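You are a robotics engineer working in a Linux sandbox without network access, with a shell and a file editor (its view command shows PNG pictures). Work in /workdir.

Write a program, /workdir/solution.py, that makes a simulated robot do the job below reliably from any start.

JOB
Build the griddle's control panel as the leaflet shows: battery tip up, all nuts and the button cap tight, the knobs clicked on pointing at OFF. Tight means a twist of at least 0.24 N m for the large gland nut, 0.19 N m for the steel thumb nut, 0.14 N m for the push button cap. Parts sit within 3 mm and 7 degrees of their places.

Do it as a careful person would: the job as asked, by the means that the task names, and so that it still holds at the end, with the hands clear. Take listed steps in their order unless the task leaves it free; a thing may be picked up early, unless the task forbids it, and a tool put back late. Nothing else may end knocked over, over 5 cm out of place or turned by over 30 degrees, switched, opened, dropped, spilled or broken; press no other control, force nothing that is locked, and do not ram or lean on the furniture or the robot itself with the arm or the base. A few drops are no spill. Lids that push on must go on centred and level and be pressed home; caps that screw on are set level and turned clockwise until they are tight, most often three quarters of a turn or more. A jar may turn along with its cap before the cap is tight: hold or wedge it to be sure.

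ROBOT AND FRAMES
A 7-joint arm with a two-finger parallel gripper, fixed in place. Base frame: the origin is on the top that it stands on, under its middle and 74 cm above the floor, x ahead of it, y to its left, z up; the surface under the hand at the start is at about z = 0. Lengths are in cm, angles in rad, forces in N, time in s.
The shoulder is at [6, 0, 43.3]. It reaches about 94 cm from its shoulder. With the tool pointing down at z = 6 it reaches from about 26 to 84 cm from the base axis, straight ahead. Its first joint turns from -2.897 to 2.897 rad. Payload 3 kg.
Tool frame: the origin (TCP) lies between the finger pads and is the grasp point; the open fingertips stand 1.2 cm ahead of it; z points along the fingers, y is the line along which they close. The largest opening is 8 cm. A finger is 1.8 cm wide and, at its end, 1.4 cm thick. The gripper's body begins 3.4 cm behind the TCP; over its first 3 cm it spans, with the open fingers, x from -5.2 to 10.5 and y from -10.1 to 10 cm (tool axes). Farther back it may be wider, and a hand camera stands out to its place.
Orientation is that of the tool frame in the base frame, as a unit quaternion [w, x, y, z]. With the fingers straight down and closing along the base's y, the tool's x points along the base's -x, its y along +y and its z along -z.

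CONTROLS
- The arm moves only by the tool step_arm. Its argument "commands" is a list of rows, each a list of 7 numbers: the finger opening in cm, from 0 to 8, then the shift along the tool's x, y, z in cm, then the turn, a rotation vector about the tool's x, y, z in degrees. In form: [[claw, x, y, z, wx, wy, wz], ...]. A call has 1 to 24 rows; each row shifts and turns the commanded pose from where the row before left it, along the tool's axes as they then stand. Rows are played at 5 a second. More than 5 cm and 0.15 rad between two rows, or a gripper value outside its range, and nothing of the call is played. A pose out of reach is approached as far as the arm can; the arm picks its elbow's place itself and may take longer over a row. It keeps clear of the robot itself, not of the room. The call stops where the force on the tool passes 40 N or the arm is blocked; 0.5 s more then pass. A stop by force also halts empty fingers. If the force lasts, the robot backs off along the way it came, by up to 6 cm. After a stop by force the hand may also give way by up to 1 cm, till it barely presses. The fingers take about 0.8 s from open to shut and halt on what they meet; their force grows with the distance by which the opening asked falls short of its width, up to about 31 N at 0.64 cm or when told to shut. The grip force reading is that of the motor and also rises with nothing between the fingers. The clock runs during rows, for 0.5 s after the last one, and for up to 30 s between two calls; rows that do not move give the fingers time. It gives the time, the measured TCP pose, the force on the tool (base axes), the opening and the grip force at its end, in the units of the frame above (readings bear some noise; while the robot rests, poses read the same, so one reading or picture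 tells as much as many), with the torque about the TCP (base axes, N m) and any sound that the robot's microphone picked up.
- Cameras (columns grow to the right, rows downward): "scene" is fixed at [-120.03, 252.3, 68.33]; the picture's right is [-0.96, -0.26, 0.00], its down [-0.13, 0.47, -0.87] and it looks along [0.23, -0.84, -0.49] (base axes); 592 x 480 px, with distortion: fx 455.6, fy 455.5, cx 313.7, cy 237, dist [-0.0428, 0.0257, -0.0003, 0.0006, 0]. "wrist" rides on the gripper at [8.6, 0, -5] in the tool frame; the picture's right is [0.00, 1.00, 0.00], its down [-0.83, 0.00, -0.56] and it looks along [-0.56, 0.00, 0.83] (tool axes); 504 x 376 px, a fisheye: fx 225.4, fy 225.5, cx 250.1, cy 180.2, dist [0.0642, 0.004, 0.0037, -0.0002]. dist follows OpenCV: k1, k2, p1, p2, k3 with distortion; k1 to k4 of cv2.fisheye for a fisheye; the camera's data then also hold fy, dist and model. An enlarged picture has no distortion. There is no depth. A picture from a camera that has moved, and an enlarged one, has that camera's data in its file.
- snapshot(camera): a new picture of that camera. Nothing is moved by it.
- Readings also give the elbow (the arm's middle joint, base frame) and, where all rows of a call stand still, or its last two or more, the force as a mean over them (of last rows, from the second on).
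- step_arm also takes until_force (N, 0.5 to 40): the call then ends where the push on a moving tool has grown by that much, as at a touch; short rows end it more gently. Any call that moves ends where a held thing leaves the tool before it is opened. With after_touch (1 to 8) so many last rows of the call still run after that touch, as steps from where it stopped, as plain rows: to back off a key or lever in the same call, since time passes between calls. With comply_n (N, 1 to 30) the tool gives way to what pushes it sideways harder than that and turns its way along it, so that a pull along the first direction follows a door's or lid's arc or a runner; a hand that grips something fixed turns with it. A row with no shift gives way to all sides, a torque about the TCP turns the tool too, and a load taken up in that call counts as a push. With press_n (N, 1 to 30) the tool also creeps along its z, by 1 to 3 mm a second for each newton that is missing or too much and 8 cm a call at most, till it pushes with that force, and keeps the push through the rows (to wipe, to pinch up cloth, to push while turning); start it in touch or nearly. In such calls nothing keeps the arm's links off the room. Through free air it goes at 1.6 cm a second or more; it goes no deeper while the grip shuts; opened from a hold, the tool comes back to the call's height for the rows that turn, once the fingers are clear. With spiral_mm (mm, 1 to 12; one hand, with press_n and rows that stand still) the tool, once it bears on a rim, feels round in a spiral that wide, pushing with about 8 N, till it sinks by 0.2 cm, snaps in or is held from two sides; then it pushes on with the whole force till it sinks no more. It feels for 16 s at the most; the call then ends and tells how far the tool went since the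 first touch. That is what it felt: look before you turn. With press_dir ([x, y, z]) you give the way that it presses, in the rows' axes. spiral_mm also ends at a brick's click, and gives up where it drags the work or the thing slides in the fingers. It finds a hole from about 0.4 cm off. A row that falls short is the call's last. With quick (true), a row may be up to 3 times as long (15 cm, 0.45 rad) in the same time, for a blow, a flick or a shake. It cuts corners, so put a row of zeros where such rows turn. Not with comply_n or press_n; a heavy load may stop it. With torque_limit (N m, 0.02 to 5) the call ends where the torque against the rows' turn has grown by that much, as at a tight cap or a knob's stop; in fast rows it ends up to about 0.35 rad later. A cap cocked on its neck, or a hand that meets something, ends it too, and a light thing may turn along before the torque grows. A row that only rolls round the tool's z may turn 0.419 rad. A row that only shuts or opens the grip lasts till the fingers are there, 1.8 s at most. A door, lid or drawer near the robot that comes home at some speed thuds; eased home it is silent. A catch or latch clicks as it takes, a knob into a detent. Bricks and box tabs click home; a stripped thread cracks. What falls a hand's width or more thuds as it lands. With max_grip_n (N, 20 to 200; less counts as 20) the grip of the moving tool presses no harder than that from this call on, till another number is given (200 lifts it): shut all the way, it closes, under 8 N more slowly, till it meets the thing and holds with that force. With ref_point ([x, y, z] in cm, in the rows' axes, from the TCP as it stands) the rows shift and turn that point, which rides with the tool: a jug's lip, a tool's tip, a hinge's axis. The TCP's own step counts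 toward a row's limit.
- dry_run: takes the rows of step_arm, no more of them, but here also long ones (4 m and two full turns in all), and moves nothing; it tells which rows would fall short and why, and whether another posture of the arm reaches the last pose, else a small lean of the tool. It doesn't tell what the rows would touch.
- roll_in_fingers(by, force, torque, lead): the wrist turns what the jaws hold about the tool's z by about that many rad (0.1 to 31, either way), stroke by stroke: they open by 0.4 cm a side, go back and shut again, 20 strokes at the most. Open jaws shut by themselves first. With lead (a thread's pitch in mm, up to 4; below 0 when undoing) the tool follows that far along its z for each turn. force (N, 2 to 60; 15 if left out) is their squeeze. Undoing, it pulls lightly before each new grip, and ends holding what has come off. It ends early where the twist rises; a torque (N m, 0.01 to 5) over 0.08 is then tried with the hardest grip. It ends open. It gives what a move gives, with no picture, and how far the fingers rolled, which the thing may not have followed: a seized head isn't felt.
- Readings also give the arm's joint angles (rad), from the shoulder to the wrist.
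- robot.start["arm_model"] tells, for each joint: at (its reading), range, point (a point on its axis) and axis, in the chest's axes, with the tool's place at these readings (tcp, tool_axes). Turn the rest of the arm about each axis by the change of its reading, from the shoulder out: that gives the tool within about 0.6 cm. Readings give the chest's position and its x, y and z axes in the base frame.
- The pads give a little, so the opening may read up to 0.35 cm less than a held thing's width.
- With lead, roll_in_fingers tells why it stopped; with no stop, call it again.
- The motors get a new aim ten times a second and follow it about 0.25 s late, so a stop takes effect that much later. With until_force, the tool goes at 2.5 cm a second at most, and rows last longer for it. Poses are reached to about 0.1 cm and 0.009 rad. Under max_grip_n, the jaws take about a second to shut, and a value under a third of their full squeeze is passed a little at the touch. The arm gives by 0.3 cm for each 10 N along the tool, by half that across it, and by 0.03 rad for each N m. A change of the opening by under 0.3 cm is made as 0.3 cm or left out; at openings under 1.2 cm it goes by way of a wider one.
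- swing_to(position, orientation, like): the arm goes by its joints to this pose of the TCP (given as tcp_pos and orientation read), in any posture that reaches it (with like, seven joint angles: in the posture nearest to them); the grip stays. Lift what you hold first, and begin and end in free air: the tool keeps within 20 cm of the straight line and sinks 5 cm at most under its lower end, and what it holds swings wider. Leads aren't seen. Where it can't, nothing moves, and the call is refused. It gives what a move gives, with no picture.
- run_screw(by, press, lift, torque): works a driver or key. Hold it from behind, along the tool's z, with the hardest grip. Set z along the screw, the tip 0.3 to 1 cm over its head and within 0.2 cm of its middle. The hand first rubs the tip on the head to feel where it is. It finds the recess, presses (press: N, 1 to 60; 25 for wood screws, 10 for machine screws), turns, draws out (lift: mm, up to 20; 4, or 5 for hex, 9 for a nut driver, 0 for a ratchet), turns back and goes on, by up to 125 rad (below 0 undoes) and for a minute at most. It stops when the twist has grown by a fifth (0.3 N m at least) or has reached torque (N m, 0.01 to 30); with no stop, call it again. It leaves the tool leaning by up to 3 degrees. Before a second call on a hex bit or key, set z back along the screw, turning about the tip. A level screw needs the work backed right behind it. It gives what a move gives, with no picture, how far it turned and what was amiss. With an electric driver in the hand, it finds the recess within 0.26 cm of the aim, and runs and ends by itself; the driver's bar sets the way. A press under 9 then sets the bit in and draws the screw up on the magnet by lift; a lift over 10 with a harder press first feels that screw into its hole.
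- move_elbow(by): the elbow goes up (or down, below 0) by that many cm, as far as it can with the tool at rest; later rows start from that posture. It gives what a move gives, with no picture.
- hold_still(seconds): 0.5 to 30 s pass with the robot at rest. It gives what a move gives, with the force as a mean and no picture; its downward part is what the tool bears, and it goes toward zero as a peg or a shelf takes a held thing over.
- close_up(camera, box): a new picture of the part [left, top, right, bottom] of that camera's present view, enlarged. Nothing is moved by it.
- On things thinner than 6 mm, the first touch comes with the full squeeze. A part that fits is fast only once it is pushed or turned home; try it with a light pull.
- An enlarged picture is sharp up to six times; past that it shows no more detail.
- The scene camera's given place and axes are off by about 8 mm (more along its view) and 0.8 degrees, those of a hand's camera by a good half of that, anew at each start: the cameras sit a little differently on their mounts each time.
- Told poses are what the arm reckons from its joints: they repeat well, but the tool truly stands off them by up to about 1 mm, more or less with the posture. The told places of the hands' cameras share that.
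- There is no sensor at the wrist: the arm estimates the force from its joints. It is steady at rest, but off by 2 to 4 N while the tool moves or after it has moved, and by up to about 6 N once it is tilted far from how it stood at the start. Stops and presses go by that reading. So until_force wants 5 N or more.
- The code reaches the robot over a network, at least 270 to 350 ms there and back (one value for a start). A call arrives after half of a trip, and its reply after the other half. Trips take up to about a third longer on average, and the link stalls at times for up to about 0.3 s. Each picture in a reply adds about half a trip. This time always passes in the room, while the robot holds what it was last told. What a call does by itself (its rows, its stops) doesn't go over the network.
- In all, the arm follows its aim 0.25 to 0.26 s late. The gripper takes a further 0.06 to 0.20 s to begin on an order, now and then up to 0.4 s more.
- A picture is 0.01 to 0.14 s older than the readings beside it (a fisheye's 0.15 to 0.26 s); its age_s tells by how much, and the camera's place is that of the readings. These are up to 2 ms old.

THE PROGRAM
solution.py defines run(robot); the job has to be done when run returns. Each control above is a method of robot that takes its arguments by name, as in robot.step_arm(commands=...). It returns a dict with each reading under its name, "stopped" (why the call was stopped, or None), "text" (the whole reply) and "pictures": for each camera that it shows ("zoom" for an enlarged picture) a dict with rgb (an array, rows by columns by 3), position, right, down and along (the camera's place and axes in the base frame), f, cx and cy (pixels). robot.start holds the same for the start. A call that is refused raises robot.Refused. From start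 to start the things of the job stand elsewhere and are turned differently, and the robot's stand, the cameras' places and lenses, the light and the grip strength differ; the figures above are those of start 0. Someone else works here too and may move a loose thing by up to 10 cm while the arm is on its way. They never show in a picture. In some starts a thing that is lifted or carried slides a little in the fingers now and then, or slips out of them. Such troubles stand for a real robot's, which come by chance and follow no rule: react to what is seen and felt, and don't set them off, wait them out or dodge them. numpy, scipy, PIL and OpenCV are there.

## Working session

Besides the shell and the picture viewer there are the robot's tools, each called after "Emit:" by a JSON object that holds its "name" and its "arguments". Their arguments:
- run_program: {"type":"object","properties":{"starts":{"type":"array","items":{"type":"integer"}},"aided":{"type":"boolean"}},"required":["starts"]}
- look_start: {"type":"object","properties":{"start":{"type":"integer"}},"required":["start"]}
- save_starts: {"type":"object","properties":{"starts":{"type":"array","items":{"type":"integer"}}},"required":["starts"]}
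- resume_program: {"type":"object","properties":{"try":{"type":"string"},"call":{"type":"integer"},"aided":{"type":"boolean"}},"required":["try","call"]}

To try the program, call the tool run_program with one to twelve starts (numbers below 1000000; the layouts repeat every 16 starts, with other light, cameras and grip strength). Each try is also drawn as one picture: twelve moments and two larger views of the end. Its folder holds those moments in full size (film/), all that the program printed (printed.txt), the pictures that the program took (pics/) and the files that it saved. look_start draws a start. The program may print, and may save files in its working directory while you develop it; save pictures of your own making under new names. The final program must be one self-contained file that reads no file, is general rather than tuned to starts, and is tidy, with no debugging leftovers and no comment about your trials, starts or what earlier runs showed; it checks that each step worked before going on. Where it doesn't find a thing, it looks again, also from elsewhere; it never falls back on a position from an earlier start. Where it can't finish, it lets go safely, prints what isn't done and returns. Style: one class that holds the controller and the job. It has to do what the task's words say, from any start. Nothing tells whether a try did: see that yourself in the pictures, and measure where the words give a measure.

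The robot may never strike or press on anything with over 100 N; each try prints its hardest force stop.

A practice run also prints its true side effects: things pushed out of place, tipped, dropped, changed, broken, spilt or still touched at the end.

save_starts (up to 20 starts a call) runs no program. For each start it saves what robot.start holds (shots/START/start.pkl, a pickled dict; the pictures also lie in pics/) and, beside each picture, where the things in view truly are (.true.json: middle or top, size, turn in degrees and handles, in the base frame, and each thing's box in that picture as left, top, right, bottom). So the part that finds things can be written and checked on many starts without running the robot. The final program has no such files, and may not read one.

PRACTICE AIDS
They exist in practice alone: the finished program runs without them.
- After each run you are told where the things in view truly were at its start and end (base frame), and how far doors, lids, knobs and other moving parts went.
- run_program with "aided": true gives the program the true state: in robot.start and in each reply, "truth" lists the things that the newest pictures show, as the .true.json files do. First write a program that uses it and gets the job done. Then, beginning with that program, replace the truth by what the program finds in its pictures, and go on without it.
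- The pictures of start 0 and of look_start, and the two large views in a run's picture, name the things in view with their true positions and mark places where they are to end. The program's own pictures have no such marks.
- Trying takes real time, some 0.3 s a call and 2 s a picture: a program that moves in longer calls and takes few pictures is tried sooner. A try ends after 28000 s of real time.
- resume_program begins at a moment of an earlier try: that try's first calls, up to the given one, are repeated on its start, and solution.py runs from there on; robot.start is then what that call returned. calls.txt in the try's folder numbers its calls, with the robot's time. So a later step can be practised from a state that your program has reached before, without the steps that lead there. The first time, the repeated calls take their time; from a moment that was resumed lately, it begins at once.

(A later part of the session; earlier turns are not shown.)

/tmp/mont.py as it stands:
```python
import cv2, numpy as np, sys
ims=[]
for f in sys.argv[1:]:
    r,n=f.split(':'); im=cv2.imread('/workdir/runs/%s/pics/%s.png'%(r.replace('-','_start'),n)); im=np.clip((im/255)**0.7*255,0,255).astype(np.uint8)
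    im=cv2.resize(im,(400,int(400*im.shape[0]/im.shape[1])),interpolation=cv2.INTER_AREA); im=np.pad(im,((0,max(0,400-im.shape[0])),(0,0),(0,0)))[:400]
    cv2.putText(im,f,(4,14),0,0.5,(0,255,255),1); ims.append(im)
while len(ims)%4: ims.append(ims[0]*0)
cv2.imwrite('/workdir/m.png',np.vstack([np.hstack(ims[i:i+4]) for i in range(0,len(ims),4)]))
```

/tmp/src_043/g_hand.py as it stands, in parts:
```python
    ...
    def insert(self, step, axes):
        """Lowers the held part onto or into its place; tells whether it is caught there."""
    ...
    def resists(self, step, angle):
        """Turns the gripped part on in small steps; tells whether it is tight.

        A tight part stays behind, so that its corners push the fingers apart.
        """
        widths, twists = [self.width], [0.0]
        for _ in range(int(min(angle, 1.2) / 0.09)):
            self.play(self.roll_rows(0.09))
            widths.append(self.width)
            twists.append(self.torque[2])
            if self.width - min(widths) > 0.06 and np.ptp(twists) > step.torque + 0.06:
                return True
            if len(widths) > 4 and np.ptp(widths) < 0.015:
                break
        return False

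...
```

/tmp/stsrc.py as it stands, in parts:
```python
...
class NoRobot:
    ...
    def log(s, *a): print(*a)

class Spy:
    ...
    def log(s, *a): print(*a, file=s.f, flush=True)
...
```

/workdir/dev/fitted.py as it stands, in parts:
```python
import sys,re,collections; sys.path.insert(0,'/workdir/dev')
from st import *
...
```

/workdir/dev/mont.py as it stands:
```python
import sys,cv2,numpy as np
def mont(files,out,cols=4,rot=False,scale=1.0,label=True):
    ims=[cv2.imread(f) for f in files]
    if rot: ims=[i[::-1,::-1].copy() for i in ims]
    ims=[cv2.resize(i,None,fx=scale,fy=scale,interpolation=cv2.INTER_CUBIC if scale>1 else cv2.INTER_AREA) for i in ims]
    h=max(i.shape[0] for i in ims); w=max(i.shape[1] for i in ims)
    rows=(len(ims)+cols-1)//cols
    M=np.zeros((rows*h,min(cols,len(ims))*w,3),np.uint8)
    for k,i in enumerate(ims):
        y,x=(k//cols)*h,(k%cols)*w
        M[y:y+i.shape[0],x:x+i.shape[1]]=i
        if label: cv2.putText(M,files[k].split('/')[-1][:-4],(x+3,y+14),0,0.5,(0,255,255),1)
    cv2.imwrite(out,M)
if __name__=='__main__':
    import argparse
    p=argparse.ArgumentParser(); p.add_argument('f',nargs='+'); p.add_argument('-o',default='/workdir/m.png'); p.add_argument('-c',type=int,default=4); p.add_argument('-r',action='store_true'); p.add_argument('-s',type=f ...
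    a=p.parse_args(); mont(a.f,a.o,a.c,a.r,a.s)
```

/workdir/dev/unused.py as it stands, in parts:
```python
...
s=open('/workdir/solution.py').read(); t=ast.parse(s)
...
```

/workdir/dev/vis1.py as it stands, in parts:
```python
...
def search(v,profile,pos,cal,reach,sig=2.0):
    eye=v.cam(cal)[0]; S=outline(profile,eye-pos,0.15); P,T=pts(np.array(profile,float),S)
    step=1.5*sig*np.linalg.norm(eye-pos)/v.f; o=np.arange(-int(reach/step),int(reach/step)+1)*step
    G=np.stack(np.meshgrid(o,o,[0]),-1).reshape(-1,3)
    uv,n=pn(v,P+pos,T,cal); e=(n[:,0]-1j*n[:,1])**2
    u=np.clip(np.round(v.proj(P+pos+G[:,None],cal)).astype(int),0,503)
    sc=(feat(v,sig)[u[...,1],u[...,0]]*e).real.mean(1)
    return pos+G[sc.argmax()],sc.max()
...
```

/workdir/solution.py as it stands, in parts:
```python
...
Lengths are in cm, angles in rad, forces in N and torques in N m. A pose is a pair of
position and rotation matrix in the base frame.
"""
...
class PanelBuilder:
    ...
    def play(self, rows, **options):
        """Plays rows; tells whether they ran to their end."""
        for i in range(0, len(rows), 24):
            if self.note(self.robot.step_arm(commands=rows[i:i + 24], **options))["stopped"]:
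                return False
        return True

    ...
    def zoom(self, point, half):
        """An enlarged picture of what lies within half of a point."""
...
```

```bash
cd /workdir; python - <<'EOF'
import re,glob,numpy as np,collections
C=collections.Counter()
for f in sorted(glob.glob('/workdir/runs/0[1234]*/log.txt')):
    L=open(f).read().splitlines(); cur=None; prev=None
    for l in L:
        m=re.search(r'Tz (\S+) w(\S+)',l)
        if l.startswith('> resists'): cur=[(0.0,prev)]
        elif l.startswith('< resists'):
            T,W=np.array(cur).T
            if l.split()[2]=='False': C[float(np.maximum(np.diff(W),0).sum().round(2))]+=1
            cur=None
        elif cur is not None and m: cur.append((float(m[1]),float(m[2])))
        if m: prev=float(m[2])
print(sorted(C.items()))
EOF
python - <<'EOF'
import sys; sys.path.insert(0,'/workdir/dev')
f='/workdir/src/g_hand.py'; s=open(f).read()
a="            if self.width - min(widths) > 0.06 and np.ptp(twists) > step.torque + 0.06:\n"
b="            if np.maximum(np.diff(widths), 0.0).sum() > 0.055 and np.ptp(twists) > step.torque + 0.06:\n"
assert s.count(a)==1; open(f,'w').write(s.replace(a,b))
EOF
grep -n "self.width" src/*.py | cut -c1-150
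```

```text
[(0.0, 166), (0.01, 4), (0.02, 1), (0.06, 1), (0.09, 5), (0.1, 1), (0.12, 14), (0.14, 1), (0.15, 1)]
src/c_motion.py:107:        points = np.vstack([self.hand_points(self.width, 2.0), self.load_points()])
src/c_motion.py:170:        self.width = float(reply["width"])
src/c_motion.py:175:            self.width = float(self.robot.hold_still(seconds=1.0)["width"])
src/c_motion.py:176:        if self.held is not None and self.width < SHUT:
src/d_vision.py:13:                    self.pos, self.rot, self.width, {})
src/g_hand.py:191:        return -0.6 < self.width - span < leeway
src/g_hand.py:532:        widths, twists = [self.width], [0.0]
src/g_hand.py:535:            widths.append(self.width)
```

```bash
cd /workdir; python - <<'EOF'
f='/workdir/src/g_hand.py'; s=open(f).read()
a="            if np.maximum(np.diff(widths), 0.0).sum() > 0.055 and np.ptp(twists) > step.torque + 0.06:\n"
b="            pushed_apart = np.maximum(np.diff(widths), 0.0).sum()\n            if pushed_apart > 0.055 and np.ptp(twists) > step.torque + 0.06:\n"
assert s.count(a)==1; open(f,'w').write(s.replace(a,b))
EOF
python build.py final; python dev/unused.py; diff /tmp/final_044.py solution.py; cp solution.py /tmp/final_046.py
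```

```text
2051 lines
never read set()
never set set()
1870c1870,1871
<             if self.width - min(widths) > 0.06 and np.ptp(twists) > step.torque + 0.06:
---
>             pushed_apart = np.maximum(np.diff(widths), 0.0).sum()
>             if pushed_apart > 0.055 and np.ptp(twists) > step.torque + 0.06:
```

Emit:
{"name": "run_program", "arguments": {"starts": [209,212,213,214,215,216,217,218,219,220,221,222]}}

```text
start 209: the program ran to its end; ended at 1216 s after 613 calls; force stops 0; side effects: none; picture: runs/046_start209/film.png
truly, at the start (base frame, cm): gas manifold middle [24.1, 25.6, 4.0], turned -80.0 degrees; black fascia panel middle [37.3, 25.0, 0.7], turned -92.0 degrees; brass valve spindle middle [38.0, 61.0, 4.1], turned -90.0 degrees; white seal bush middle [17.7, 55.3, 1.2], turned 140.0 degrees; chrome bezel middle [30.9, -1.4, 1.2], turned -23.0 degrees; brass valve spindle middle [38.0, 49.0, 4.1], turned -90.0 degrees; white seal bush middle [29.1, 46.9, 1.2], turned 44.0 degrees; chrome bezel middle [29.0, -9.5, 1.2], turned -90.0 degrees; red igniter battery middle [38.0, 55.0, 2.9], turned -90.0 degrees; large gland nut middle [22.4, 62.9, 1.3], turned -33.0 degrees; burner knob middle [37.7, -0.5, 1.8], turned -90.0 degrees; large gland nut middle [21.9, 47.3, 1.3], turned -30.0 degrees; burner knob middle [39.2, -13.5, 1.8], turned 3.0 degrees
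truly, at the end (base frame, cm): gas manifold middle [24.2, 25.5, 4.0], turned -80.0 degrees; black fascia panel middle [24.1, 25.5, 6.0], turned -80.0 degrees; chrome bezel middle [24.0, 25.5, 6.8], turned 17.0 degrees; chrome bezel middle [25.2, 18.4, 6.8], turned -52.0 degrees; steel thumb nut middle [21.7, 38.8, 7.4], turned 96.0 degrees; burner knob middle [24.0, 25.5, 9.3], turned -82.0 degrees; steel thumb nut middle [26.3, 12.2, 7.4], turned -6.0 degrees; burner knob middle [25.2, 18.4, 9.3], turned -80.0 degrees; push button cap middle [22.7, 33.2, 8.1], turned 59.0 degrees; control panel leaflet middle [56.4, 27.0, 13.3], turned -89.0 degrees; valve part tray middle [29.5, 54.9, 0.8], turned -90.0 degrees; knob tray middle [29.5, -5.0, 0.7], turned -90.0 degrees
The control panel is built.

start 212: the program ran to its end; ended at 1364 s after 651 calls; force stops 0; side effects: none; picture: runs/046_start212/film.png
truly, at the start (base frame, cm): gas manifold middle [30.3, -2.3, 4.0], turned -138.0 degrees; black fascia panel middle [42.2, -15.5, 0.7], turned -135.0 degrees; brass valve spindle middle [66.5, 12.7, 4.1], turned -135.0 degrees; white seal bush middle [57.6, 29.8, 0.8], turned -126.0 degrees; brass valve spindle middle [58.0, 4.2, 4.1], turned -135.0 degrees; white seal bush middle [53.1, 7.0, 1.2], turned 136.0 degrees; red igniter battery middle [64.1, 9.8, 2.9], turned 65.0 degrees; large gland nut middle [60.4, 22.5, 1.3], turned 18.0 degrees; burner knob middle [22.8, -30.5, 1.8], turned -135.0 degrees; large gland nut middle [48.1, 12.4, 1.3], turned 176.0 degrees; valve part tray middle [56.2, 14.5, 0.8], turned -135.0 degrees; control panel leaflet middle [48.0, -31.3, 13.3], turned -137.0 degrees
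truly, at the end (base frame, cm): gas manifold middle [30.3, -2.5, 4.0], turned -138.0 degrees; black fascia panel middle [30.1, -2.2, 6.0], turned -138.0 degrees; chrome bezel middle [30.1, -2.2, 6.8], turned 106.0 degrees; chrome bezel middle [24.8, -7.1, 6.8], turned -19.0 degrees; steel thumb nut middle [20.1, -11.3, 7.4], turned -25.0 degrees; burner knob middle [30.1, -2.3, 9.3], turned -138.0 degrees; steel thumb nut middle [40.2, 6.7, 7.4], turned 6.0 degrees; burner knob middle [24.8, -7.1, 9.3], turned -140.0 degrees; push button cap middle [35.9, 2.9, 8.1], turned -49.0 degrees; control panel leaflet middle [48.0, -31.3, 13.3], turned -137.0 degrees; valve part tray middle [56.1, 14.4, 0.8], turned -135.0 degrees; knob tray middle [13.8, -27.9, 0.7], turned -135.0 degrees
The control panel is built.

start 213: the program ran to its end; ended at 1497 s after 667 calls; force stops 0; side effects: none; picture: runs/046_start213/film.png
truly, at the start (base frame, cm): gas manifold middle [32.4, -2.3, 4.0], turned -137.0 degrees; black fascia panel middle [43.3, -12.5, 0.7], turned -132.0 degrees; brass valve spindle middle [67.1, 12.1, 4.1], turned -135.0 degrees; white seal bush middle [58.8, 24.5, 1.2], turned 147.0 degrees; chrome bezel middle [21.2, -23.3, 1.2], turned -112.0 degrees; brass valve spindle middle [58.6, 3.7, 4.1], turned -135.0 degrees; white seal bush middle [54.2, 20.0, 1.2], turned 96.0 degrees; chrome bezel middle [11.7, -29.5, 1.2], turned 143.0 degrees; red igniter battery middle [62.3, 2.5, 2.9], turned 40.0 degrees; large gland nut middle [59.7, 17.6, 1.3], turned 63.0 degrees; steel thumb nut middle [16.5, -19.5, 1.2], turned 0.0 degrees; burner knob middle [22.8, -30.5, 1.8], turned -135.0 degrees; large gland nut middle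 [48.5, 13.8, 1.3], turned -82.0 degrees; control panel leaflet middle [52.7, -26.3, 13.3], turned -136.0 degrees; valve part tray middle [56.9, 13.9, 0.8], turned -135.0 degrees
truly, at the end (base frame, cm): gas manifold middle [32.4, -2.5, 4.0], turned -137.0 degrees; black fascia panel middle [32.3, -2.3, 6.0], turned -136.0 degrees; chrome bezel middle [32.3, -2.2, 6.8], turned -23.0 degrees; chrome bezel middle [27.1, -7.3, 6.8], turned -129.0 degrees; steel thumb nut middle [42.1, 7.0, 7.4], turned -53.0 degrees; burner knob middle [32.3, -2.3, 9.3], turned -138.0 degrees; steel thumb nut middle [22.5, -11.6, 7.4], turned 26.0 degrees; burner knob middle [27.0, -7.3, 9.3], turned -136.0 degrees; push button cap middle [37.9, 3.0, 8.1], turned 82.0 degrees; control panel leaflet middle [52.7, -26.3, 13.3], turned -136.0 degrees; valve part tray middle [56.9, 13.9, 0.8], turned -135.0 degrees; knob tray middle [13.8, -27.9, 0.7], turned -135.0 degrees
The control panel is built.

start 214: the program ran to its end; ended at 1160 s after 541 calls; force stops 0; side effects: none; picture: runs/046_start214/film.png
truly, at the start (base frame, cm): gas manifold middle [40.5, -23.7, 4.0], turned 179.0 degrees; black fascia panel middle [40.1, -39.2, 0.7], turned 174.0 degrees; brass valve spindle middle [76.0, -38.0, 4.1], turned 180.0 degrees; white seal bush middle [78.7, -15.1, 0.8], turned -17.0 degrees; chrome bezel middle [16.2, -25.4, 1.2], turned -17.0 degrees; brass valve spindle middle [64.0, -38.0, 4.1], turned 180.0 degrees; white seal bush middle [58.0, -37.3, 0.8], turned 2.0 degrees; red igniter battery middle [70.9, -41.3, 2.9], turned -2.0 degrees; large gland nut middle [77.5, -32.1, 1.3], turned -15.0 degrees; burner knob middle [11.4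, -34.9, 1.8], turned 103.0 degrees; large gland nut middle [65.9, -27.2, 1.3], turned 39.0 degrees; burner knob middle [5.9, -32.9, 1.8], turned 158.0 degrees; valve part tray middle [70.0, -29.5, 0.8], turned 180.0 degrees
truly, at the end (base frame, cm): gas manifold middle [40.4, -23.6, 4.0], turned 177.0 degrees; black fascia panel middle [40.5, -23.4, 6.0], turned 177.0 degrees; chrome bezel middle [40.4, -23.4, 6.9], turned -96.0 degrees; chrome bezel middle [33.3, -23.0, 6.9], turned -139.0 degrees; steel thumb nut middle [53.9, -24.2, 7.4], turned 68.0 degrees; burner knob middle [40.4, -23.4, 9.3], turned 177.0 degrees; steel thumb nut middle [26.9, -22.6, 7.4], turned 159.0 degrees; burner knob middle [33.2, -23.0, 9.3], turned 176.0 degrees; push button cap middle [48.2, -23.8, 8.1], turned 96.0 degrees; control panel leaflet middle [36.6, -55.7, 13.3], turned -179.0 degrees; valve part tray middle [69.9, -29.5, 0.8], turned 180.0 degrees; knob tray middle [10.1, -28.3, 0.7], turned 174.0 degrees
The control panel is built.

start 215: the program ran to its end; ended at 1323 s after 616 calls; force stops 0; side effects: none; picture: runs/046_start215/film.png
truly, at the start (base frame, cm): gas manifold middle [26.0, -6.6, 4.0], turned -134.0 degrees; black fascia panel middle [36.8, -18.5, 0.7], turned -133.0 degrees; brass valve spindle middle [62.9, 9.2, 4.1], turned -135.0 degrees; white seal bush middle [59.0, 15.4, 1.2], turned -10.0 degrees; brass valve spindle middle [54.4, 0.7, 4.1], turned -135.0 degrees; white seal bush middle [50.8, 16.6, 1.2], turned 73.0 degrees; red igniter battery middle [62.0, 4.8, 2.9], turned -29.0 degrees; large gland nut middle [48.7, 21.2, 1.3], turned 37.0 degrees; burner knob middle [17.8, -33.1, 1.8], turned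 88.0 degrees; large gland nut middle [40.8, 10.1, 1.3], turned -140.0 degrees; control panel leaflet middle [47.7, -31.5, 13.3], turned -136.0 degrees; valve part tray middle [52.6, 10.9, 0.8], turned -135.0 degrees
truly, at the end (base frame, cm): gas manifold middle [25.9, -6.8, 4.0], turned -134.0 degrees; black fascia panel middle [25.8, -6.6, 6.0], turned -134.0 degrees; chrome bezel middle [25.7, -6.6, 6.8], turned 139.0 degrees; chrome bezel middle [20.8, -11.9, 6.8], turned -1.0 degrees; steel thumb nut middle [35.1, 3.1, 7.4], turned -95.0 degrees; burner knob middle [25.7, -6.7, 9.3], turned -135.0 degrees; steel thumb nut middle [16.4, -16.4, 7.4], turned -33.0 degrees; burner knob middle [20.8, -11.9, 9.3], turned -133.0 degrees; push button cap middle [31.1, -1.0, 8.1], turned -29.0 degrees; control panel leaflet middle [47.7, -31.5, 13.3], turned -136.0 degrees; valve part tray middle [52.6, 10.9, 0.8], turned -135.0 degrees; knob tray middle [10.3, -31.5, 0.7], turned -135.0 degrees
The control panel is built.

start 216: the program ran to its end; ended at 1354 s after 684 calls; force stops 0; side effects: none; picture: runs/046_start216/film.png
truly, at the start (base frame, cm): gas manifold middle [25.4, 14.5, 4.0], turned -94.0 degrees; black fascia panel middle [38.4, 13.6, 0.7], turned -96.0 degrees; brass valve spindle middle [38.8, 52.0, 4.1], turned -93.0 degrees; white seal bush middle [41.6, 36.8, 1.2], turned 146.0 degrees; chrome bezel middle [26.1, -13.2, 1.2], turned 26.0 degrees; brass valve spindle middle [38.1, 40.0, 4.1], turned -93.0 degrees; white seal bush middle [22.1, 47.3, 1.2], turned 175.0 degrees; chrome bezel middle [29.0, -19.5, 1.2], turned -90.0 degrees; red igniter battery middle [38.4, 46.0, 2.9], turned -93.0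 degrees; large gland nut middle [25.6, 54.9, 1.3], turned 86.0 degrees; steel thumb nut middle [20.7, -8.5, 1.2], turned -90.0 degrees; burner knob middle [37.1, -8.1, 1.8], turned -150.0 degrees; large gland nut middle [24.7, 42.6, 1.3], turned 129.0 degrees; steel thumb nut middle [20.7, -14.7, 1.2], turned -90.0 degrees; burner knob middle [39.1, -23.4, 1.8], turned -117.0 degrees; push button cap middle [22.5, -22.8, 1.6], turned 83.0 degrees
truly, at the end (base frame, cm): gas manifold middle [25.5, 14.3, 4.0], turned -93.0 degrees; black fascia panel middle [25.2, 14.3, 6.0], turned -93.0 degrees; chrome bezel middle [25.3, 14.4, 6.9], turned 111.0 degrees; chrome bezel middle [24.8, 7.2, 6.9], turned 11.0 degrees; steel thumb nut middle [24.4, 0.8, 7.4], turned 124.0 degrees; burner knob middle [25.3, 14.3, 9.3], turned -94.0 degrees; steel thumb nut middle [26.1, 27.8, 7.4], turned 121.0 degrees; burner knob middle [24.8, 7.1, 9.3], turned -95.0 degrees; push button cap middle [25.7, 22.1, 8.1], turned -161.0 degrees; control panel leaflet middle [55.5, 15.0, 13.3], turned -90.0 degrees; valve part tray middle [29.9, 46.4, 0.8], turned -94.0 degrees; knob tray middle [29.5, -15.0, 0.7], turned -90.0 degrees
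The control panel is built.

start 217: the program ran to its end; ended at 1417 s after 713 calls; force stops 0; side effects: none; picture: runs/046_start217/film.png
truly, at the start (base frame, cm): gas manifold middle [38.5, 6.0, 4.0], turned -135.0 degrees; black fascia panel middle [49.5, -5.2, 0.7], turned -136.0 degrees; brass valve spindle middle [73.5, 19.8, 4.1], turned -135.0 degrees; white seal bush middle [69.1, 29.0, 1.2], turned -40.0 degrees; brass valve spindle middle [65.0, 11.3, 4.1], turned -135.0 degrees; white seal bush middle [60.5, 24.8, 1.2], turned -163.0 degrees; red igniter battery middle [69.3, 15.6, 2.9], turned -135.0 degrees; large gland nut middle [56.8, 31.1, 1.3], turned 19.0 degrees; large gland nut middle [55.2, 17.5, 1.3], turned -154.0 degrees; valve part tray middle [63.3, 21.6, 0.8], turned -135.0 degrees; small grease cup middle [43.0, 33.1, -13.3], turned -135.0 degrees; small cooking plate middle [59.5, 28.9, -13.6], turned -135.0 degrees; camp grill plate tray middle [58.7, 29.7, -14.4], turned -135.0 degrees; long wind guard middle [68.7, 19.7, -11.7], turned -135.0 degrees
truly, at the end (base frame, cm): gas manifold middle [38.4, 5.9, 4.0], turned -135.0 degrees; black fascia panel middle [38.3, 6.0, 6.0], turned -135.0 degrees; chrome bezel middle [38.2, 6.1, 6.8], turned 132.0 degrees; chrome bezel middle [33.2, 1.0, 6.8], turned -164.0 degrees; steel thumb nut middle [47.8, 15.7, 7.4], turned 89.0 degrees; burner knob middle [38.2, 6.1, 9.3], turned -132.0 degrees; steel thumb nut middle [28.7, -3.5, 7.4], turned 40.0 degrees; burner knob middle [33.2, 1.0, 9.3], turned -136.0 degrees; push button cap middle [43.7, 11.6, 8.1], turned 154.0 degrees; control panel leaflet middle [60.3, -18.4, 13.3], turned -137.0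 degrees; valve part tray middle [63.3, 21.6, 0.8], turned -135.0 degrees; camp grill firebox middle [36.3, 7.3, -11.4], turned -135.0 degrees; knob tray middle [20.9, -20.9, 0.7], turned -135.0 degrees
The control panel is built.

start 218: the program ran to its end; ended at 1307 s after 643 calls; force stops 0; side effects: none; picture: runs/046_start218/film.png
truly, at the start (base frame, cm): gas manifold middle [24.7, -10.1, 4.0], turned -90.0 degrees; black fascia panel middle [38.9, -10.4, 0.7], turned -84.0 degrees; brass valve spindle middle [38.3, 28.4, 4.1], turned -88.0 degrees; white seal bush middle [30.7, 29.0, 1.2], turned -178.0 degrees; chrome bezel middle [28.9, -34.4, 1.2], turned -92.0 degrees; brass valve spindle middle [38.7, 16.4, 4.1], turned -88.0 degrees; white seal bush middle [33.5, 8.1, 0.8], turned -94.0 degrees; chrome bezel middle [30.6, -47.3, 1.2], turned -133.0 degrees; red igniter battery middle [41.7, 22.5, 2.9], turned -116.0 degrees; steel thumb nut middle [21.9, -31.9, 1.2], turned -93.0 degrees; burner knob middle [36.2, -36.7, 1.8], turned 37.0 degrees; large gland nut middle [24.2, 17.7, 1.3], turned 54.0 degrees; steel thumb nut middle [20.4, -38.3, 1.2], turned -92.0 degrees; burner knob middle [37.3, -43.6, 1.8], turned -92.0 degrees; push button cap middle [20.2, -45.0, 1.6], turned -92.0 degrees; knob tray middle [29.2, -38.9, 0.7], turned -92.0 degrees
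truly, at the end (base frame, cm): gas manifold middle [24.7, -10.1, 4.0], turned -92.0 degrees; black fascia panel middle [24.5, -10.1, 6.0], turned -91.0 degrees; chrome bezel middle [24.4, -10.1, 6.8], turned 138.0 degrees; chrome bezel middle [24.3, -17.3, 6.8], turned 47.0 degrees; steel thumb nut middle [24.8, 3.4, 7.4], turned 157.0 degrees; burner knob middle [24.4, -10.1, 9.3], turned -92.0 degrees; steel thumb nut middle [24.1, -23.6, 7.4], turned 79.0 degrees; burner knob middle [24.2, -17.3, 9.3], turned -91.0 degrees; push button cap middle [24.7, -2.3, 8.1], turned 102.0 degrees; control panel leaflet middle [55.5, -10.0, 13.3], turned -90.0 degrees; knob tray middle [29.2, -38.9, 0.7], turned -92.0 degrees; valve part tray middle [30.1, 22.2, 0.8], turned -88.0 degrees
The control panel is built.

start 219: the program ran to its end; ended at 1247 s after 612 calls; force stops 0; side effects: none; picture: runs/046_start219/film.png
truly, at the start (base frame, cm): gas manifold middle [25.2, 19.0, 4.0], turned -90.0 degrees; black fascia panel middle [36.9, 19.5, 0.7], turned -88.0 degrees; brass valve spindle middle [38.0, 56.0, 4.1], turned -90.0 degrees; white seal bush middle [38.8, 40.6, 1.2], turned 57.0 degrees; chrome bezel middle [27.5, -5.3, 1.2], turned -102.0 degrees; brass valve spindle middle [38.0, 44.0, 4.1], turned -90.0 degrees; white seal bush middle [26.7, 45.6, 1.2], turned -22.0 degrees; chrome bezel middle [26.7, -14.1, 1.2], turned -70.0 degrees; red igniter battery middle [41.7, 49.5, 2.9], turned -11.0 degrees; large gland nut middle [25.2, 55.0, 1.3], turned 39.0 degrees; steel thumb nut middle [20.7, -3.5, 1.2], turned -90.0 degrees; burner knob middle [37.7, -5.5, 1.8], turned -90.0 degrees; large gland nut middle [20.0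, 42.1, 1.3], turned -110.0 degrees; steel thumb nut middle [20.7, -9.7, 1.2], turned -90.0 degrees; burner knob middle [34.5, -11.9, 1.8], turned 69.0 degrees; push button cap middle [20.7, -16.4, 1.6], turned -90.0 degrees
truly, at the end (base frame, cm): gas manifold middle [25.3, 18.9, 4.0], turned -89.0 degrees; black fascia panel middle [25.1, 18.8, 6.0], turned -89.0 degrees; chrome bezel middle [25.1, 18.9, 6.8], turned -42.0 degrees; chrome bezel middle [25.2, 11.6, 6.8], turned 16.0 degrees; steel thumb nut middle [24.9, 32.4, 7.4], turned -79.0 degrees; burner knob middle [25.1, 18.9, 9.3], turned -91.0 degrees; steel thumb nut middle [25.3, 5.4, 7.4], turned -103.0 degrees; burner knob middle [25.2, 11.7, 9.3], turned -90.0 degrees; push button cap middle [25.0, 26.7, 8.1], turned -115.0 degrees; control panel leaflet middle [56.1, 19.6, 13.3], turned -92.0 degrees; valve part tray middle [29.4, 49.9, 0.8], turned -90.0 degrees; knob tray middle [29.5, -10.0, 0.7], turned -90.0 degrees
The control panel is built.

start 220: the program ran to its end; ended at 1519 s after 667 calls; force stops 0; side effects: none; picture: runs/046_start220/film.png
truly, at the start (base frame, cm): gas manifold middle [31.2, -2.3, 4.0], turned -134.0 degrees; black fascia panel middle [43.4, -14.2, 0.7], turned -135.0 degrees; brass valve spindle middle [66.7, 12.8, 4.1], turned -135.0 degrees; white seal bush middle [67.4, 16.6, 1.2], turned 154.0 degrees; brass valve spindle middle [58.2, 4.3, 4.1], turned -135.0 degrees; white seal bush middle [54.9, 8.2, 1.2], turned 177.0 degrees; red igniter battery middle [60.1, 16.6, 2.9], turned -100.0 degrees; large gland nut middle [57.8, 22.3, 1.3], turned -16.0 degrees; large gland nut middle [47.5, 17.0, 1.3], turned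 -135.0 degrees; valve part tray middle [56.4, 14.5, 0.8], turned -135.0 degrees; small grease cup middle [35.9, 26.0, -13.3], turned -135.0 degrees; camp grill knob middle [49.1, 39.2, -13.7], turned -135.0 degrees; small cooking plate middle [52.4, 21.8, -13.6], turned -135.0 degrees; camp grill plate tray middle [51.6, 22.6, -14.4], turned -135.0 degrees
truly, at the end (base frame, cm): gas manifold middle [31.1, -2.4, 4.0], turned -134.0 degrees; black fascia panel middle [31.0, -2.3, 6.0], turned -134.0 degrees; chrome bezel middle [31.0, -2.2, 6.9], turned -57.0 degrees; chrome bezel middle [25.9, -7.4, 6.8], turned -42.0 degrees; steel thumb nut middle [40.4, 7.5, 7.4], turned 24.0 degrees; burner knob middle [31.0, -2.2, 9.3], turned -135.0 degrees; steel thumb nut middle [21.5, -11.8, 7.4], turned -114.0 degrees; burner knob middle [25.9, -7.3, 9.3], turned -136.0 degrees; push button cap middle [36.4, 3.4, 8.1], turned 63.0 degrees; control panel leaflet middle [53.8, -25.5, 13.3], turned -137.0 degrees; valve part tray middle [56.4, 14.5, 0.8], turned -135.0 degrees; camp grill firebox middle [29.2, 0.2, -11.4], turned -135.0 degrees; knob tray middle [13.1, -26.4, 0.7], turned -133.0 degrees
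The control panel is built.

start 221: the program ran to its end; ended at 1473 s after 701 calls; force stops 0; side effects: none; picture: runs/046_start221/film.png
truly, at the start (base frame, cm): gas manifold middle [23.5, 11.6, 4.0], turned -90.0 degrees; black fascia panel middle [39.8, 10.9, 0.7], turned -88.0 degrees; brass valve spindle middle [38.0, 46.0, 4.1], turned -90.0 degrees; white seal bush middle [41.4, 39.9, 1.2], turned -154.0 degrees; chrome bezel middle [29.5, -14.2, 1.2], turned -92.0 degrees; brass valve spindle middle [38.0, 34.0, 4.1], turned -90.0 degrees; white seal bush middle [26.2, 31.4, 1.2], turned -81.0 degrees; chrome bezel middle [29.2, -23.2, 1.2], turned -92.0 degrees; red igniter battery middle [38.0, 40.0, 2.9], turned -90.0 degrees; large gland nut middle [21.1, 46.7, 1.3], turned 80.0 degrees; steel thumb nut middle [21.3, -11.9, 1.2], turned -92.0 degrees; burner knob middle [37.2, -12.8, 1.8], turned -74.0 degrees; large gland nut middle [23.0, 38.2, 1.3], turned 114.0 degrees; steel thumb nut middle [21.1, -18.1, 1.2], turned -92.0 degrees; burner knob middle [35.9, -26.8, 1.8], turned 34.0 degrees; push button cap middle [23.1, -24.9, 1.6], turned 115.0 degrees
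truly, at the end (base frame, cm): gas manifold middle [23.6, 11.5, 4.0], turned -90.0 degrees; black fascia panel middle [23.2, 11.5, 6.0], turned -90.0 degrees; chrome bezel middle [23.3, 11.4, 6.9], turned -35.0 degrees; chrome bezel middle [23.3, 4.3, 6.9], turned 117.0 degrees; steel thumb nut middle [23.4, -2.0, 7.4], turned -14.0 degrees; burner knob middle [23.3, 11.5, 9.3], turned -89.0 degrees; steel thumb nut middle [23.2, 25.0, 7.4], turned 3.0 degrees; burner knob middle [23.3, 4.3, 9.3], turned -92.0 degrees; push button cap middle [23.3, 19.3, 8.1], turned -125.0 degrees; control panel leaflet middle [55.7, 0.6, 13.3], turned -91.0 degrees; valve part tray middle [29.5, 40.0, 0.8], turned -90.0 degrees; knob tray middle [29.9, -18.7, 0.7], turned -92.0 degrees
The control panel is built.

start 222: the program ran to its end; ended at 1435 s after 666 calls; force stops 0; side effects: none; picture: runs/046_start222/film.png
truly, at the start (base frame, cm): gas manifold middle [28.5, -6.7, 4.0], turned -128.0 degrees; black fascia panel middle [38.2, -18.4, 0.7], turned -130.0 degrees; brass valve spindle middle [62.9, 9.2, 4.1], turned -135.0 degrees; white seal bush middle [57.7, 20.0, 1.2], turned 66.0 degrees; chrome bezel middle [16.6, -27.2, 1.2], turned -28.0 degrees; brass valve spindle middle [54.4, 0.7, 4.1], turned -135.0 degrees; white seal bush middle [48.5, -1.8, 0.8], turned 97.0 degrees; chrome bezel middle [6.9, -33.9, 1.2], turned -138.0 degrees; red igniter battery middle [58.7, 5.0, 2.9], turned -135.0 degrees; large gland nut middle [52.6, 18.1, 1.3], turned 150.0 degrees; steel thumb nut middle [12.0, -22.6, 1.2], turned 156.0 degrees; burner knob middle [19.4, -34.3, 1.8], turned -138.0 degrees; large gland nut middle [40.9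, 12.8, 1.3], turned 14.0 degrees; steel thumb nut middle [8.1, -26.0, 1.2], turned -5.0 degrees; burner knob middle [14.4, -40.3, 1.8], turned 90.0 degrees; push button cap middle [0.5, -30.5, 1.6], turned -171.0 degrees
truly, at the end (base frame, cm): gas manifold middle [28.5, -6.8, 4.0], turned -128.0 degrees; black fascia panel middle [28.3, -6.6, 6.0], turned -128.0 degrees; chrome bezel middle [28.3, -6.7, 6.8], turned -15.0 degrees; chrome bezel middle [23.9, -12.3, 6.8], turned -162.0 degrees; steel thumb nut middle [36.5, 4.0, 7.4], turned -138.0 degrees; burner knob middle [28.3, -6.7, 9.3], turned -128.0 degrees; steel thumb nut middle [20.0, -17.4, 7.4], turned 11.0 degrees; burner knob middle [23.9, -12.4, 9.3], turned -127.0 degrees; push button cap middle [33.0, -0.5, 8.1], turned -59.0 degrees; control panel leaflet middle [51.5, -28.6, 13.3], turned -135.0 degrees; valve part tray middle [52.6, 10.9, 0.8], turned -135.0 degrees; knob tray middle [10.6, -31.2, 0.7], turned -138.0 degrees
The control panel is built.
```

```bash
cd /workdir; cmp solution.py runs/046_start222/solution.py && echo same; for s in 209 $(seq 212 222); do echo -n "$s:$(grep -c hold_still runs/046_start$s/calls.txt) "; done; echo; python - <<'EOF'
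import json,glob,numpy as np,cv2,itertools
A,B,L=[],[],[]
def load(p,size,tag,crop=False):
    im=cv2.imread(p[0]); im=np.clip((im/255)**0.7*255,0,255).astype(np.uint8)
    if crop: h,w=im.shape[:2]; im=im[h//6:-h//6,w//6:-w//6]
    im=cv2.resize(im,(size,size),interpolation=cv2.INTER_AREA); cv2.putText(im,tag,(4,18),0,0.6,(0,255,255),2); return im
for s in [209,*range(212,223)]:
    P=[]
    for f in sorted(glob.glob('/workdir/runs/046_start%d/pics/*zoom.json'%s),key=lambda f:int(f.split('/')[-1].split('_')[0])):
        d=json.load(open(f)); P.append((f[:-5]+'.png',np.array(d['position']),d['f'],int(f.split('/')[-1].split('_')[0])))
    last=P[-1]
    C=[p for p in P[:-1] if np.linalg.norm(p[1]-last[1])<5 and abs(p[2]-last[2])<25]
    pre=C[-1]
    pairs=[b for a,b in zip(P,P[1:]) if np.linalg.norm(a[1]-b[1])<0.05 and b[3]<C[2][3]]
    c=[l.split() for l in open('/workdir/runs/046_start%d/calls.txt'%s)]
    print(s,[p[3] for p in C],[b[3] for b in pairs],[len(g) for k,g in ((k,list(g)) for k,g in itertools.groupby(c,key=lambda x:x[3] if len(x)>3 else '')) if k=='step_arm' and len(g)>12])
    A.append(load(pre,360,str(s),True)); B.append(load(last,360,str(s),True))
    L+=[load(b,220,'%d:%d'%(s,b[3])) for b in pairs[-3:-1]]
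for n,M in (('pre',A),('end',B)): cv2.imwrite('/tmp/%s.png'%n,np.vstack([np.hstack(M[i:i+4]) for i in range(0,12,4)]))
cv2.imwrite('/tmp/bush.png',np.vstack([np.hstack(L[i:i+6]) for i in range(0,len(L),6)]))
EOF
```

```text
same
209:0 212:0 213:1 214:0 215:0 216:0 217:0 218:0 219:0 220:0 221:2 222:1 
209 [15, 101, 342] [118, 143, 169, 194, 220, 275, 334] [22, 32, 40, 29, 13]
212 [14, 65, 315, 331] [84, 107, 134, 157, 182, 238, 305] [20, 35, 27, 75, 17]
213 [14, 63, 291, 306, 320, 334] [82, 107, 133, 158, 184, 230, 283] [15, 17, 34, 61, 26]
214 [15, 72, 277, 292] [87, 109, 129, 151, 171, 222, 268] [20, 17, 31, 44, 17]
215 [14, 54, 336, 352] [73, 97, 139, 163, 187, 242, 328] [24, 52, 26, 57, 14]
216 [15, 64, 348, 364] [83, 108, 135, 160, 185, 255, 339] [39, 49, 49, 83, 17]
217 [15, 91, 335, 349, 626] [112, 140, 165, 195, 219, 267, 327] [15, 32, 43, 29, 18]
218 [14, 55, 323, 338] [74, 100, 124, 149, 181, 250, 315] [36, 35, 56, 28, 50]
219 [15, 65, 345] [84, 110, 137, 163, 189, 271, 336] [48, 38, 31, 56, 16]
220 [14, 63, 346, 361, 375, 389] [84, 108, 133, 151, 172, 196, 263, 335] [30, 39, 29, 59, 17]
221 [15, 57, 363, 378] [76, 101, 125, 150, 174, 279, 355] [52, 43, 29, 70, 17]
222 [14, 74, 393, 418] [142, 192, 219, 241, 266, 327, 385] [23, 26, 32, 25, 13]
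```

View /tmp/bush.png

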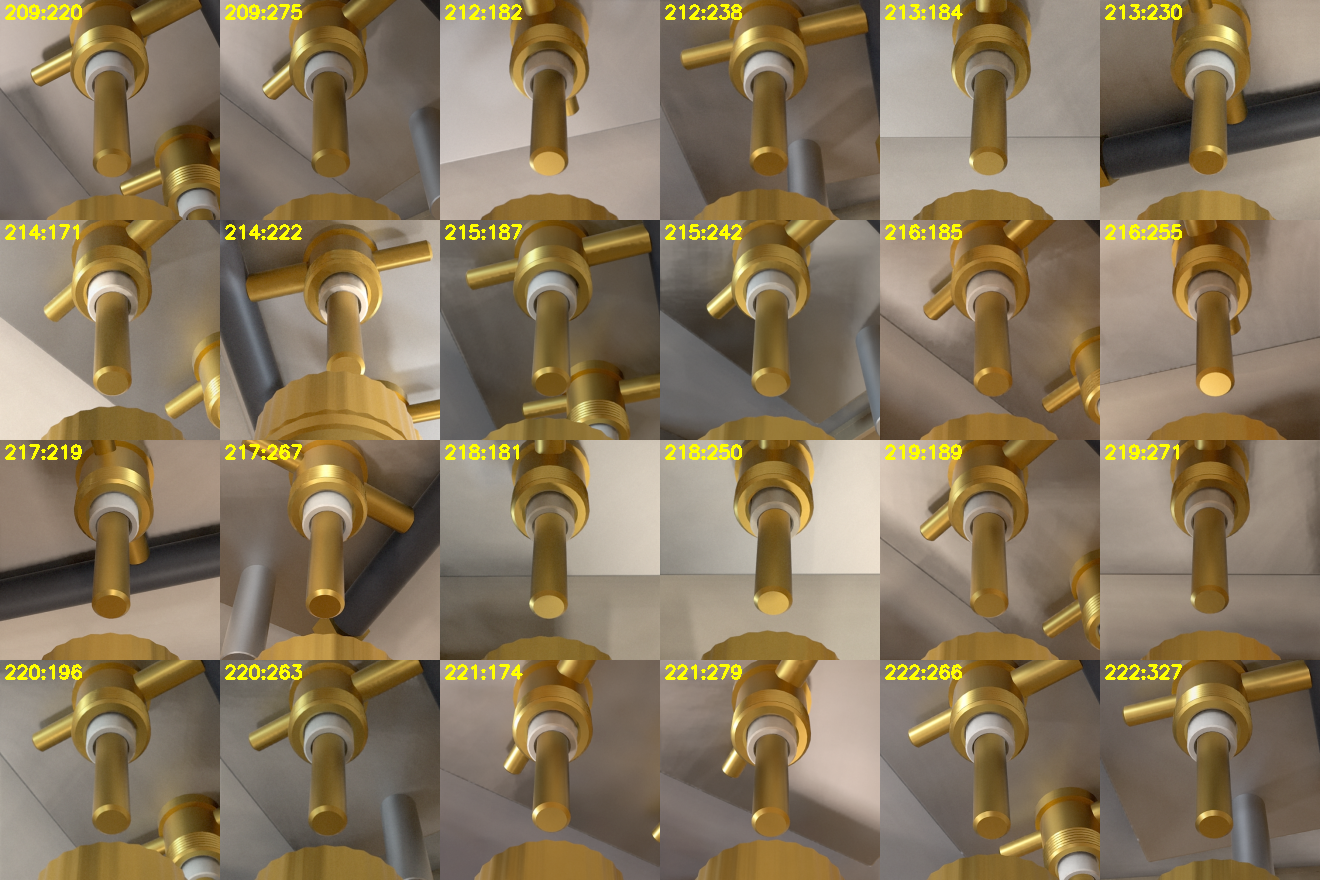

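View /tmp/pre.png

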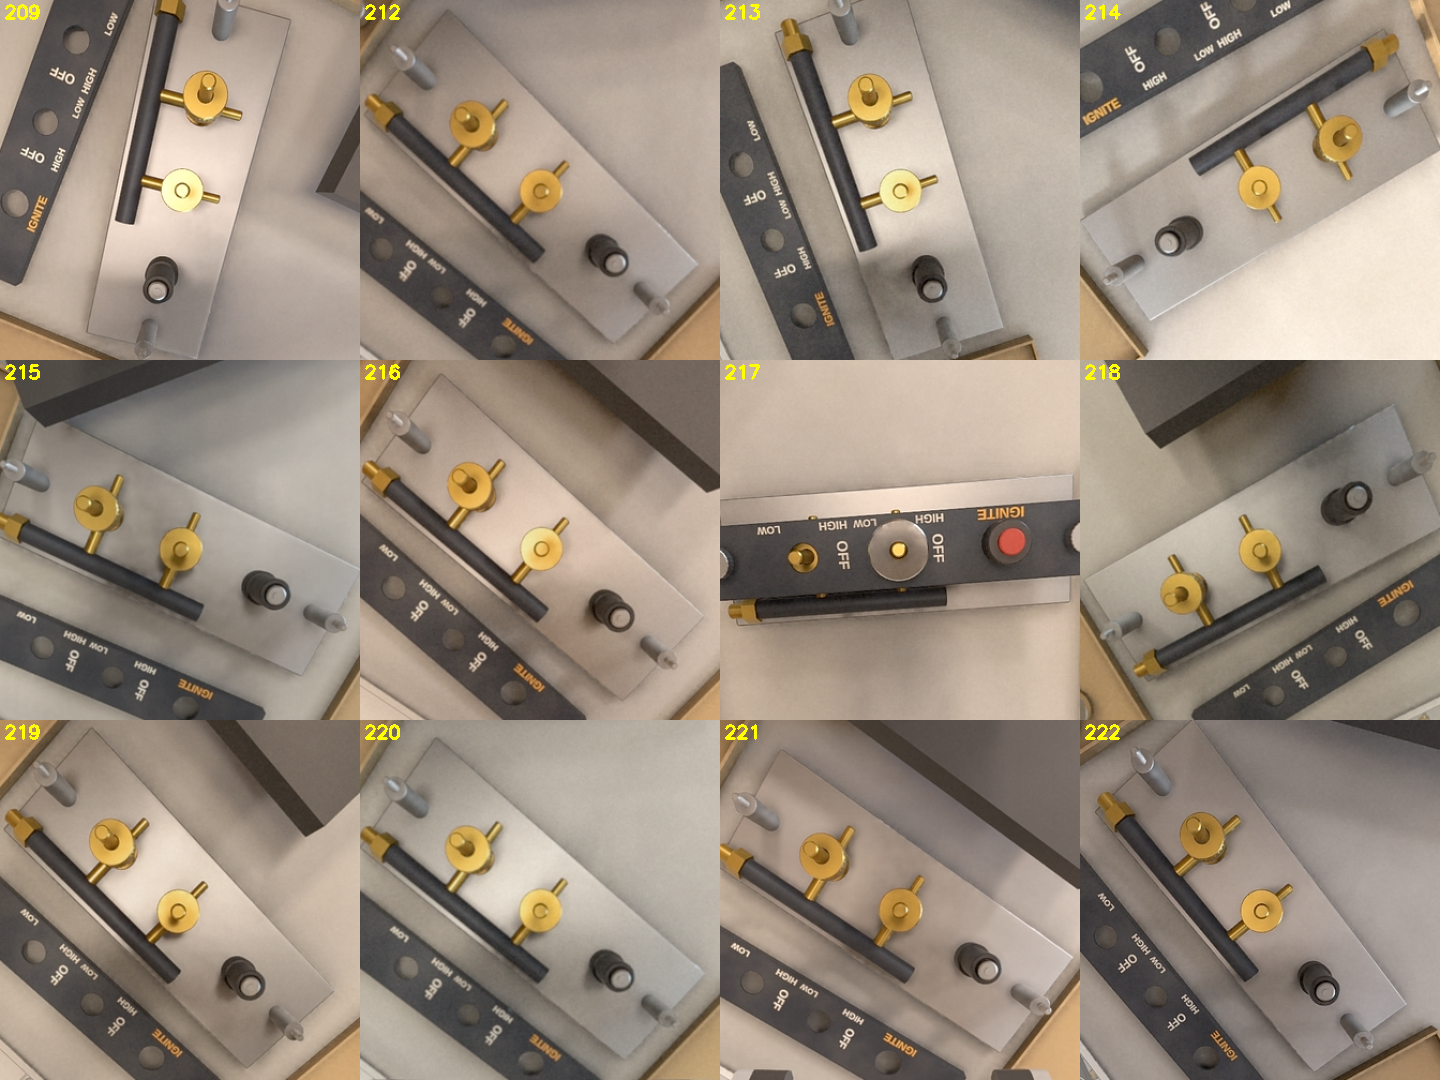

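View /tmp/end.png

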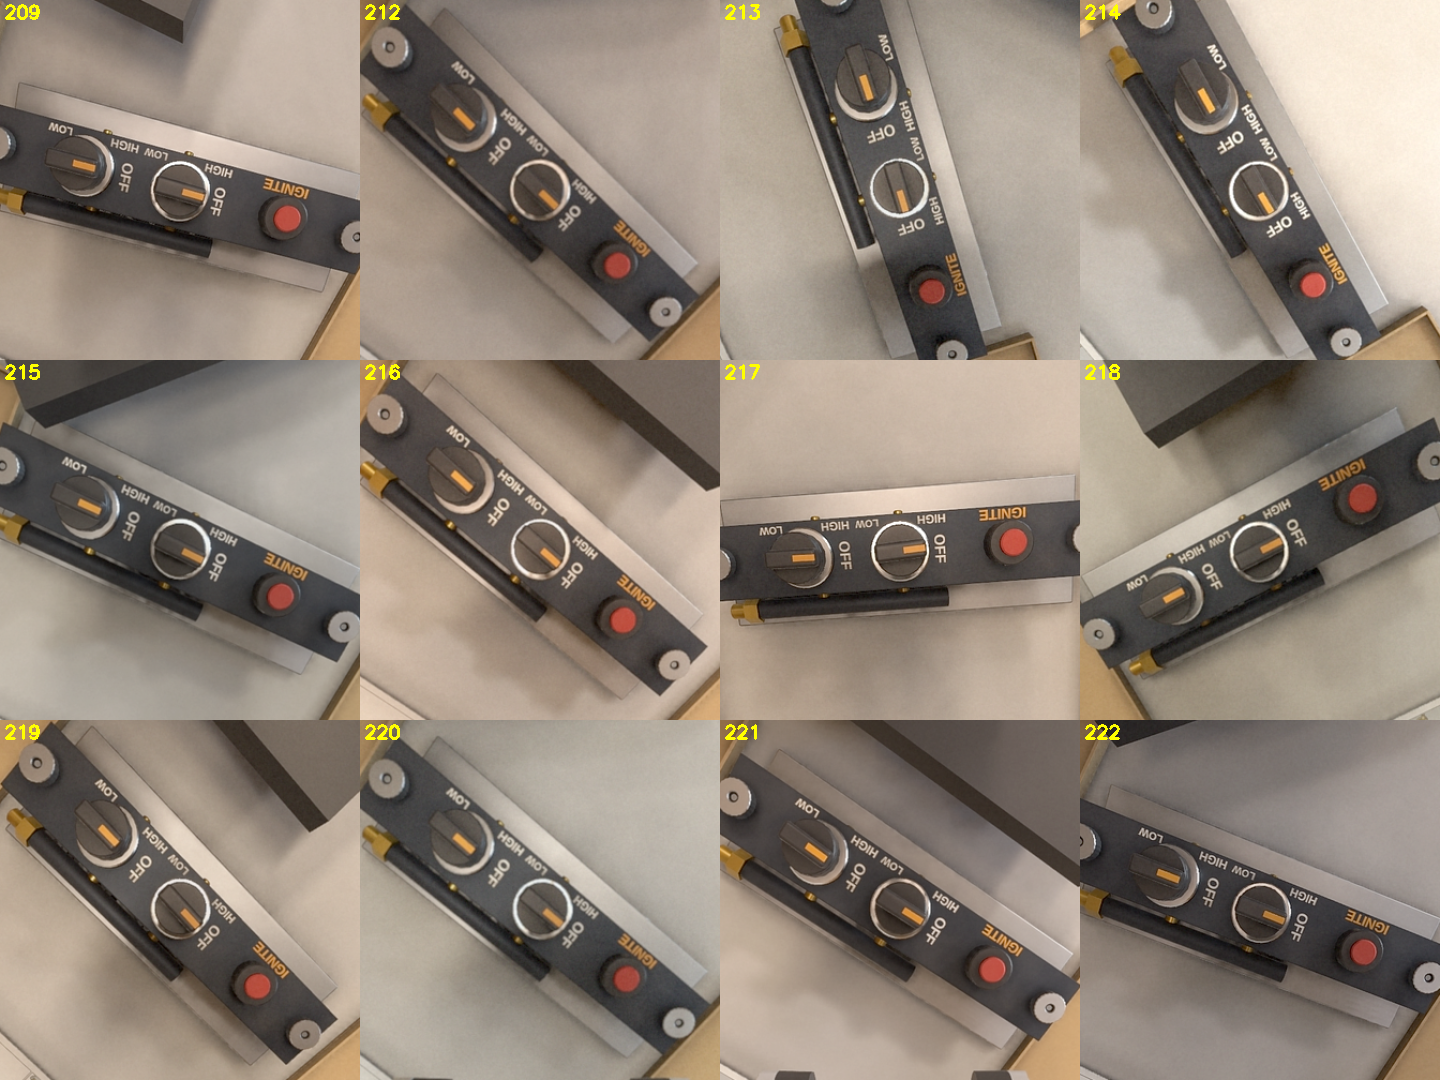

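```bash
cd /workdir; python /tmp/mont.py 046-217:349_zoom; cmp solution.py /tmp/final_046.py && echo final-in-place; grep -c "open(\|truth\|pickle" solution.py
```

```text
final-in-place
0
```

View /workdir/m.png

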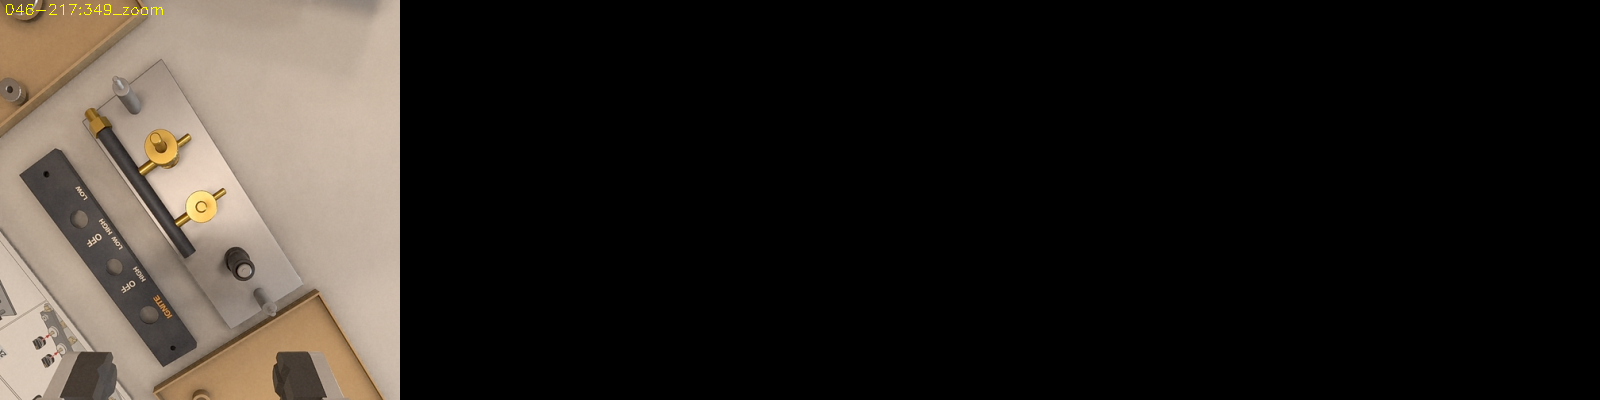

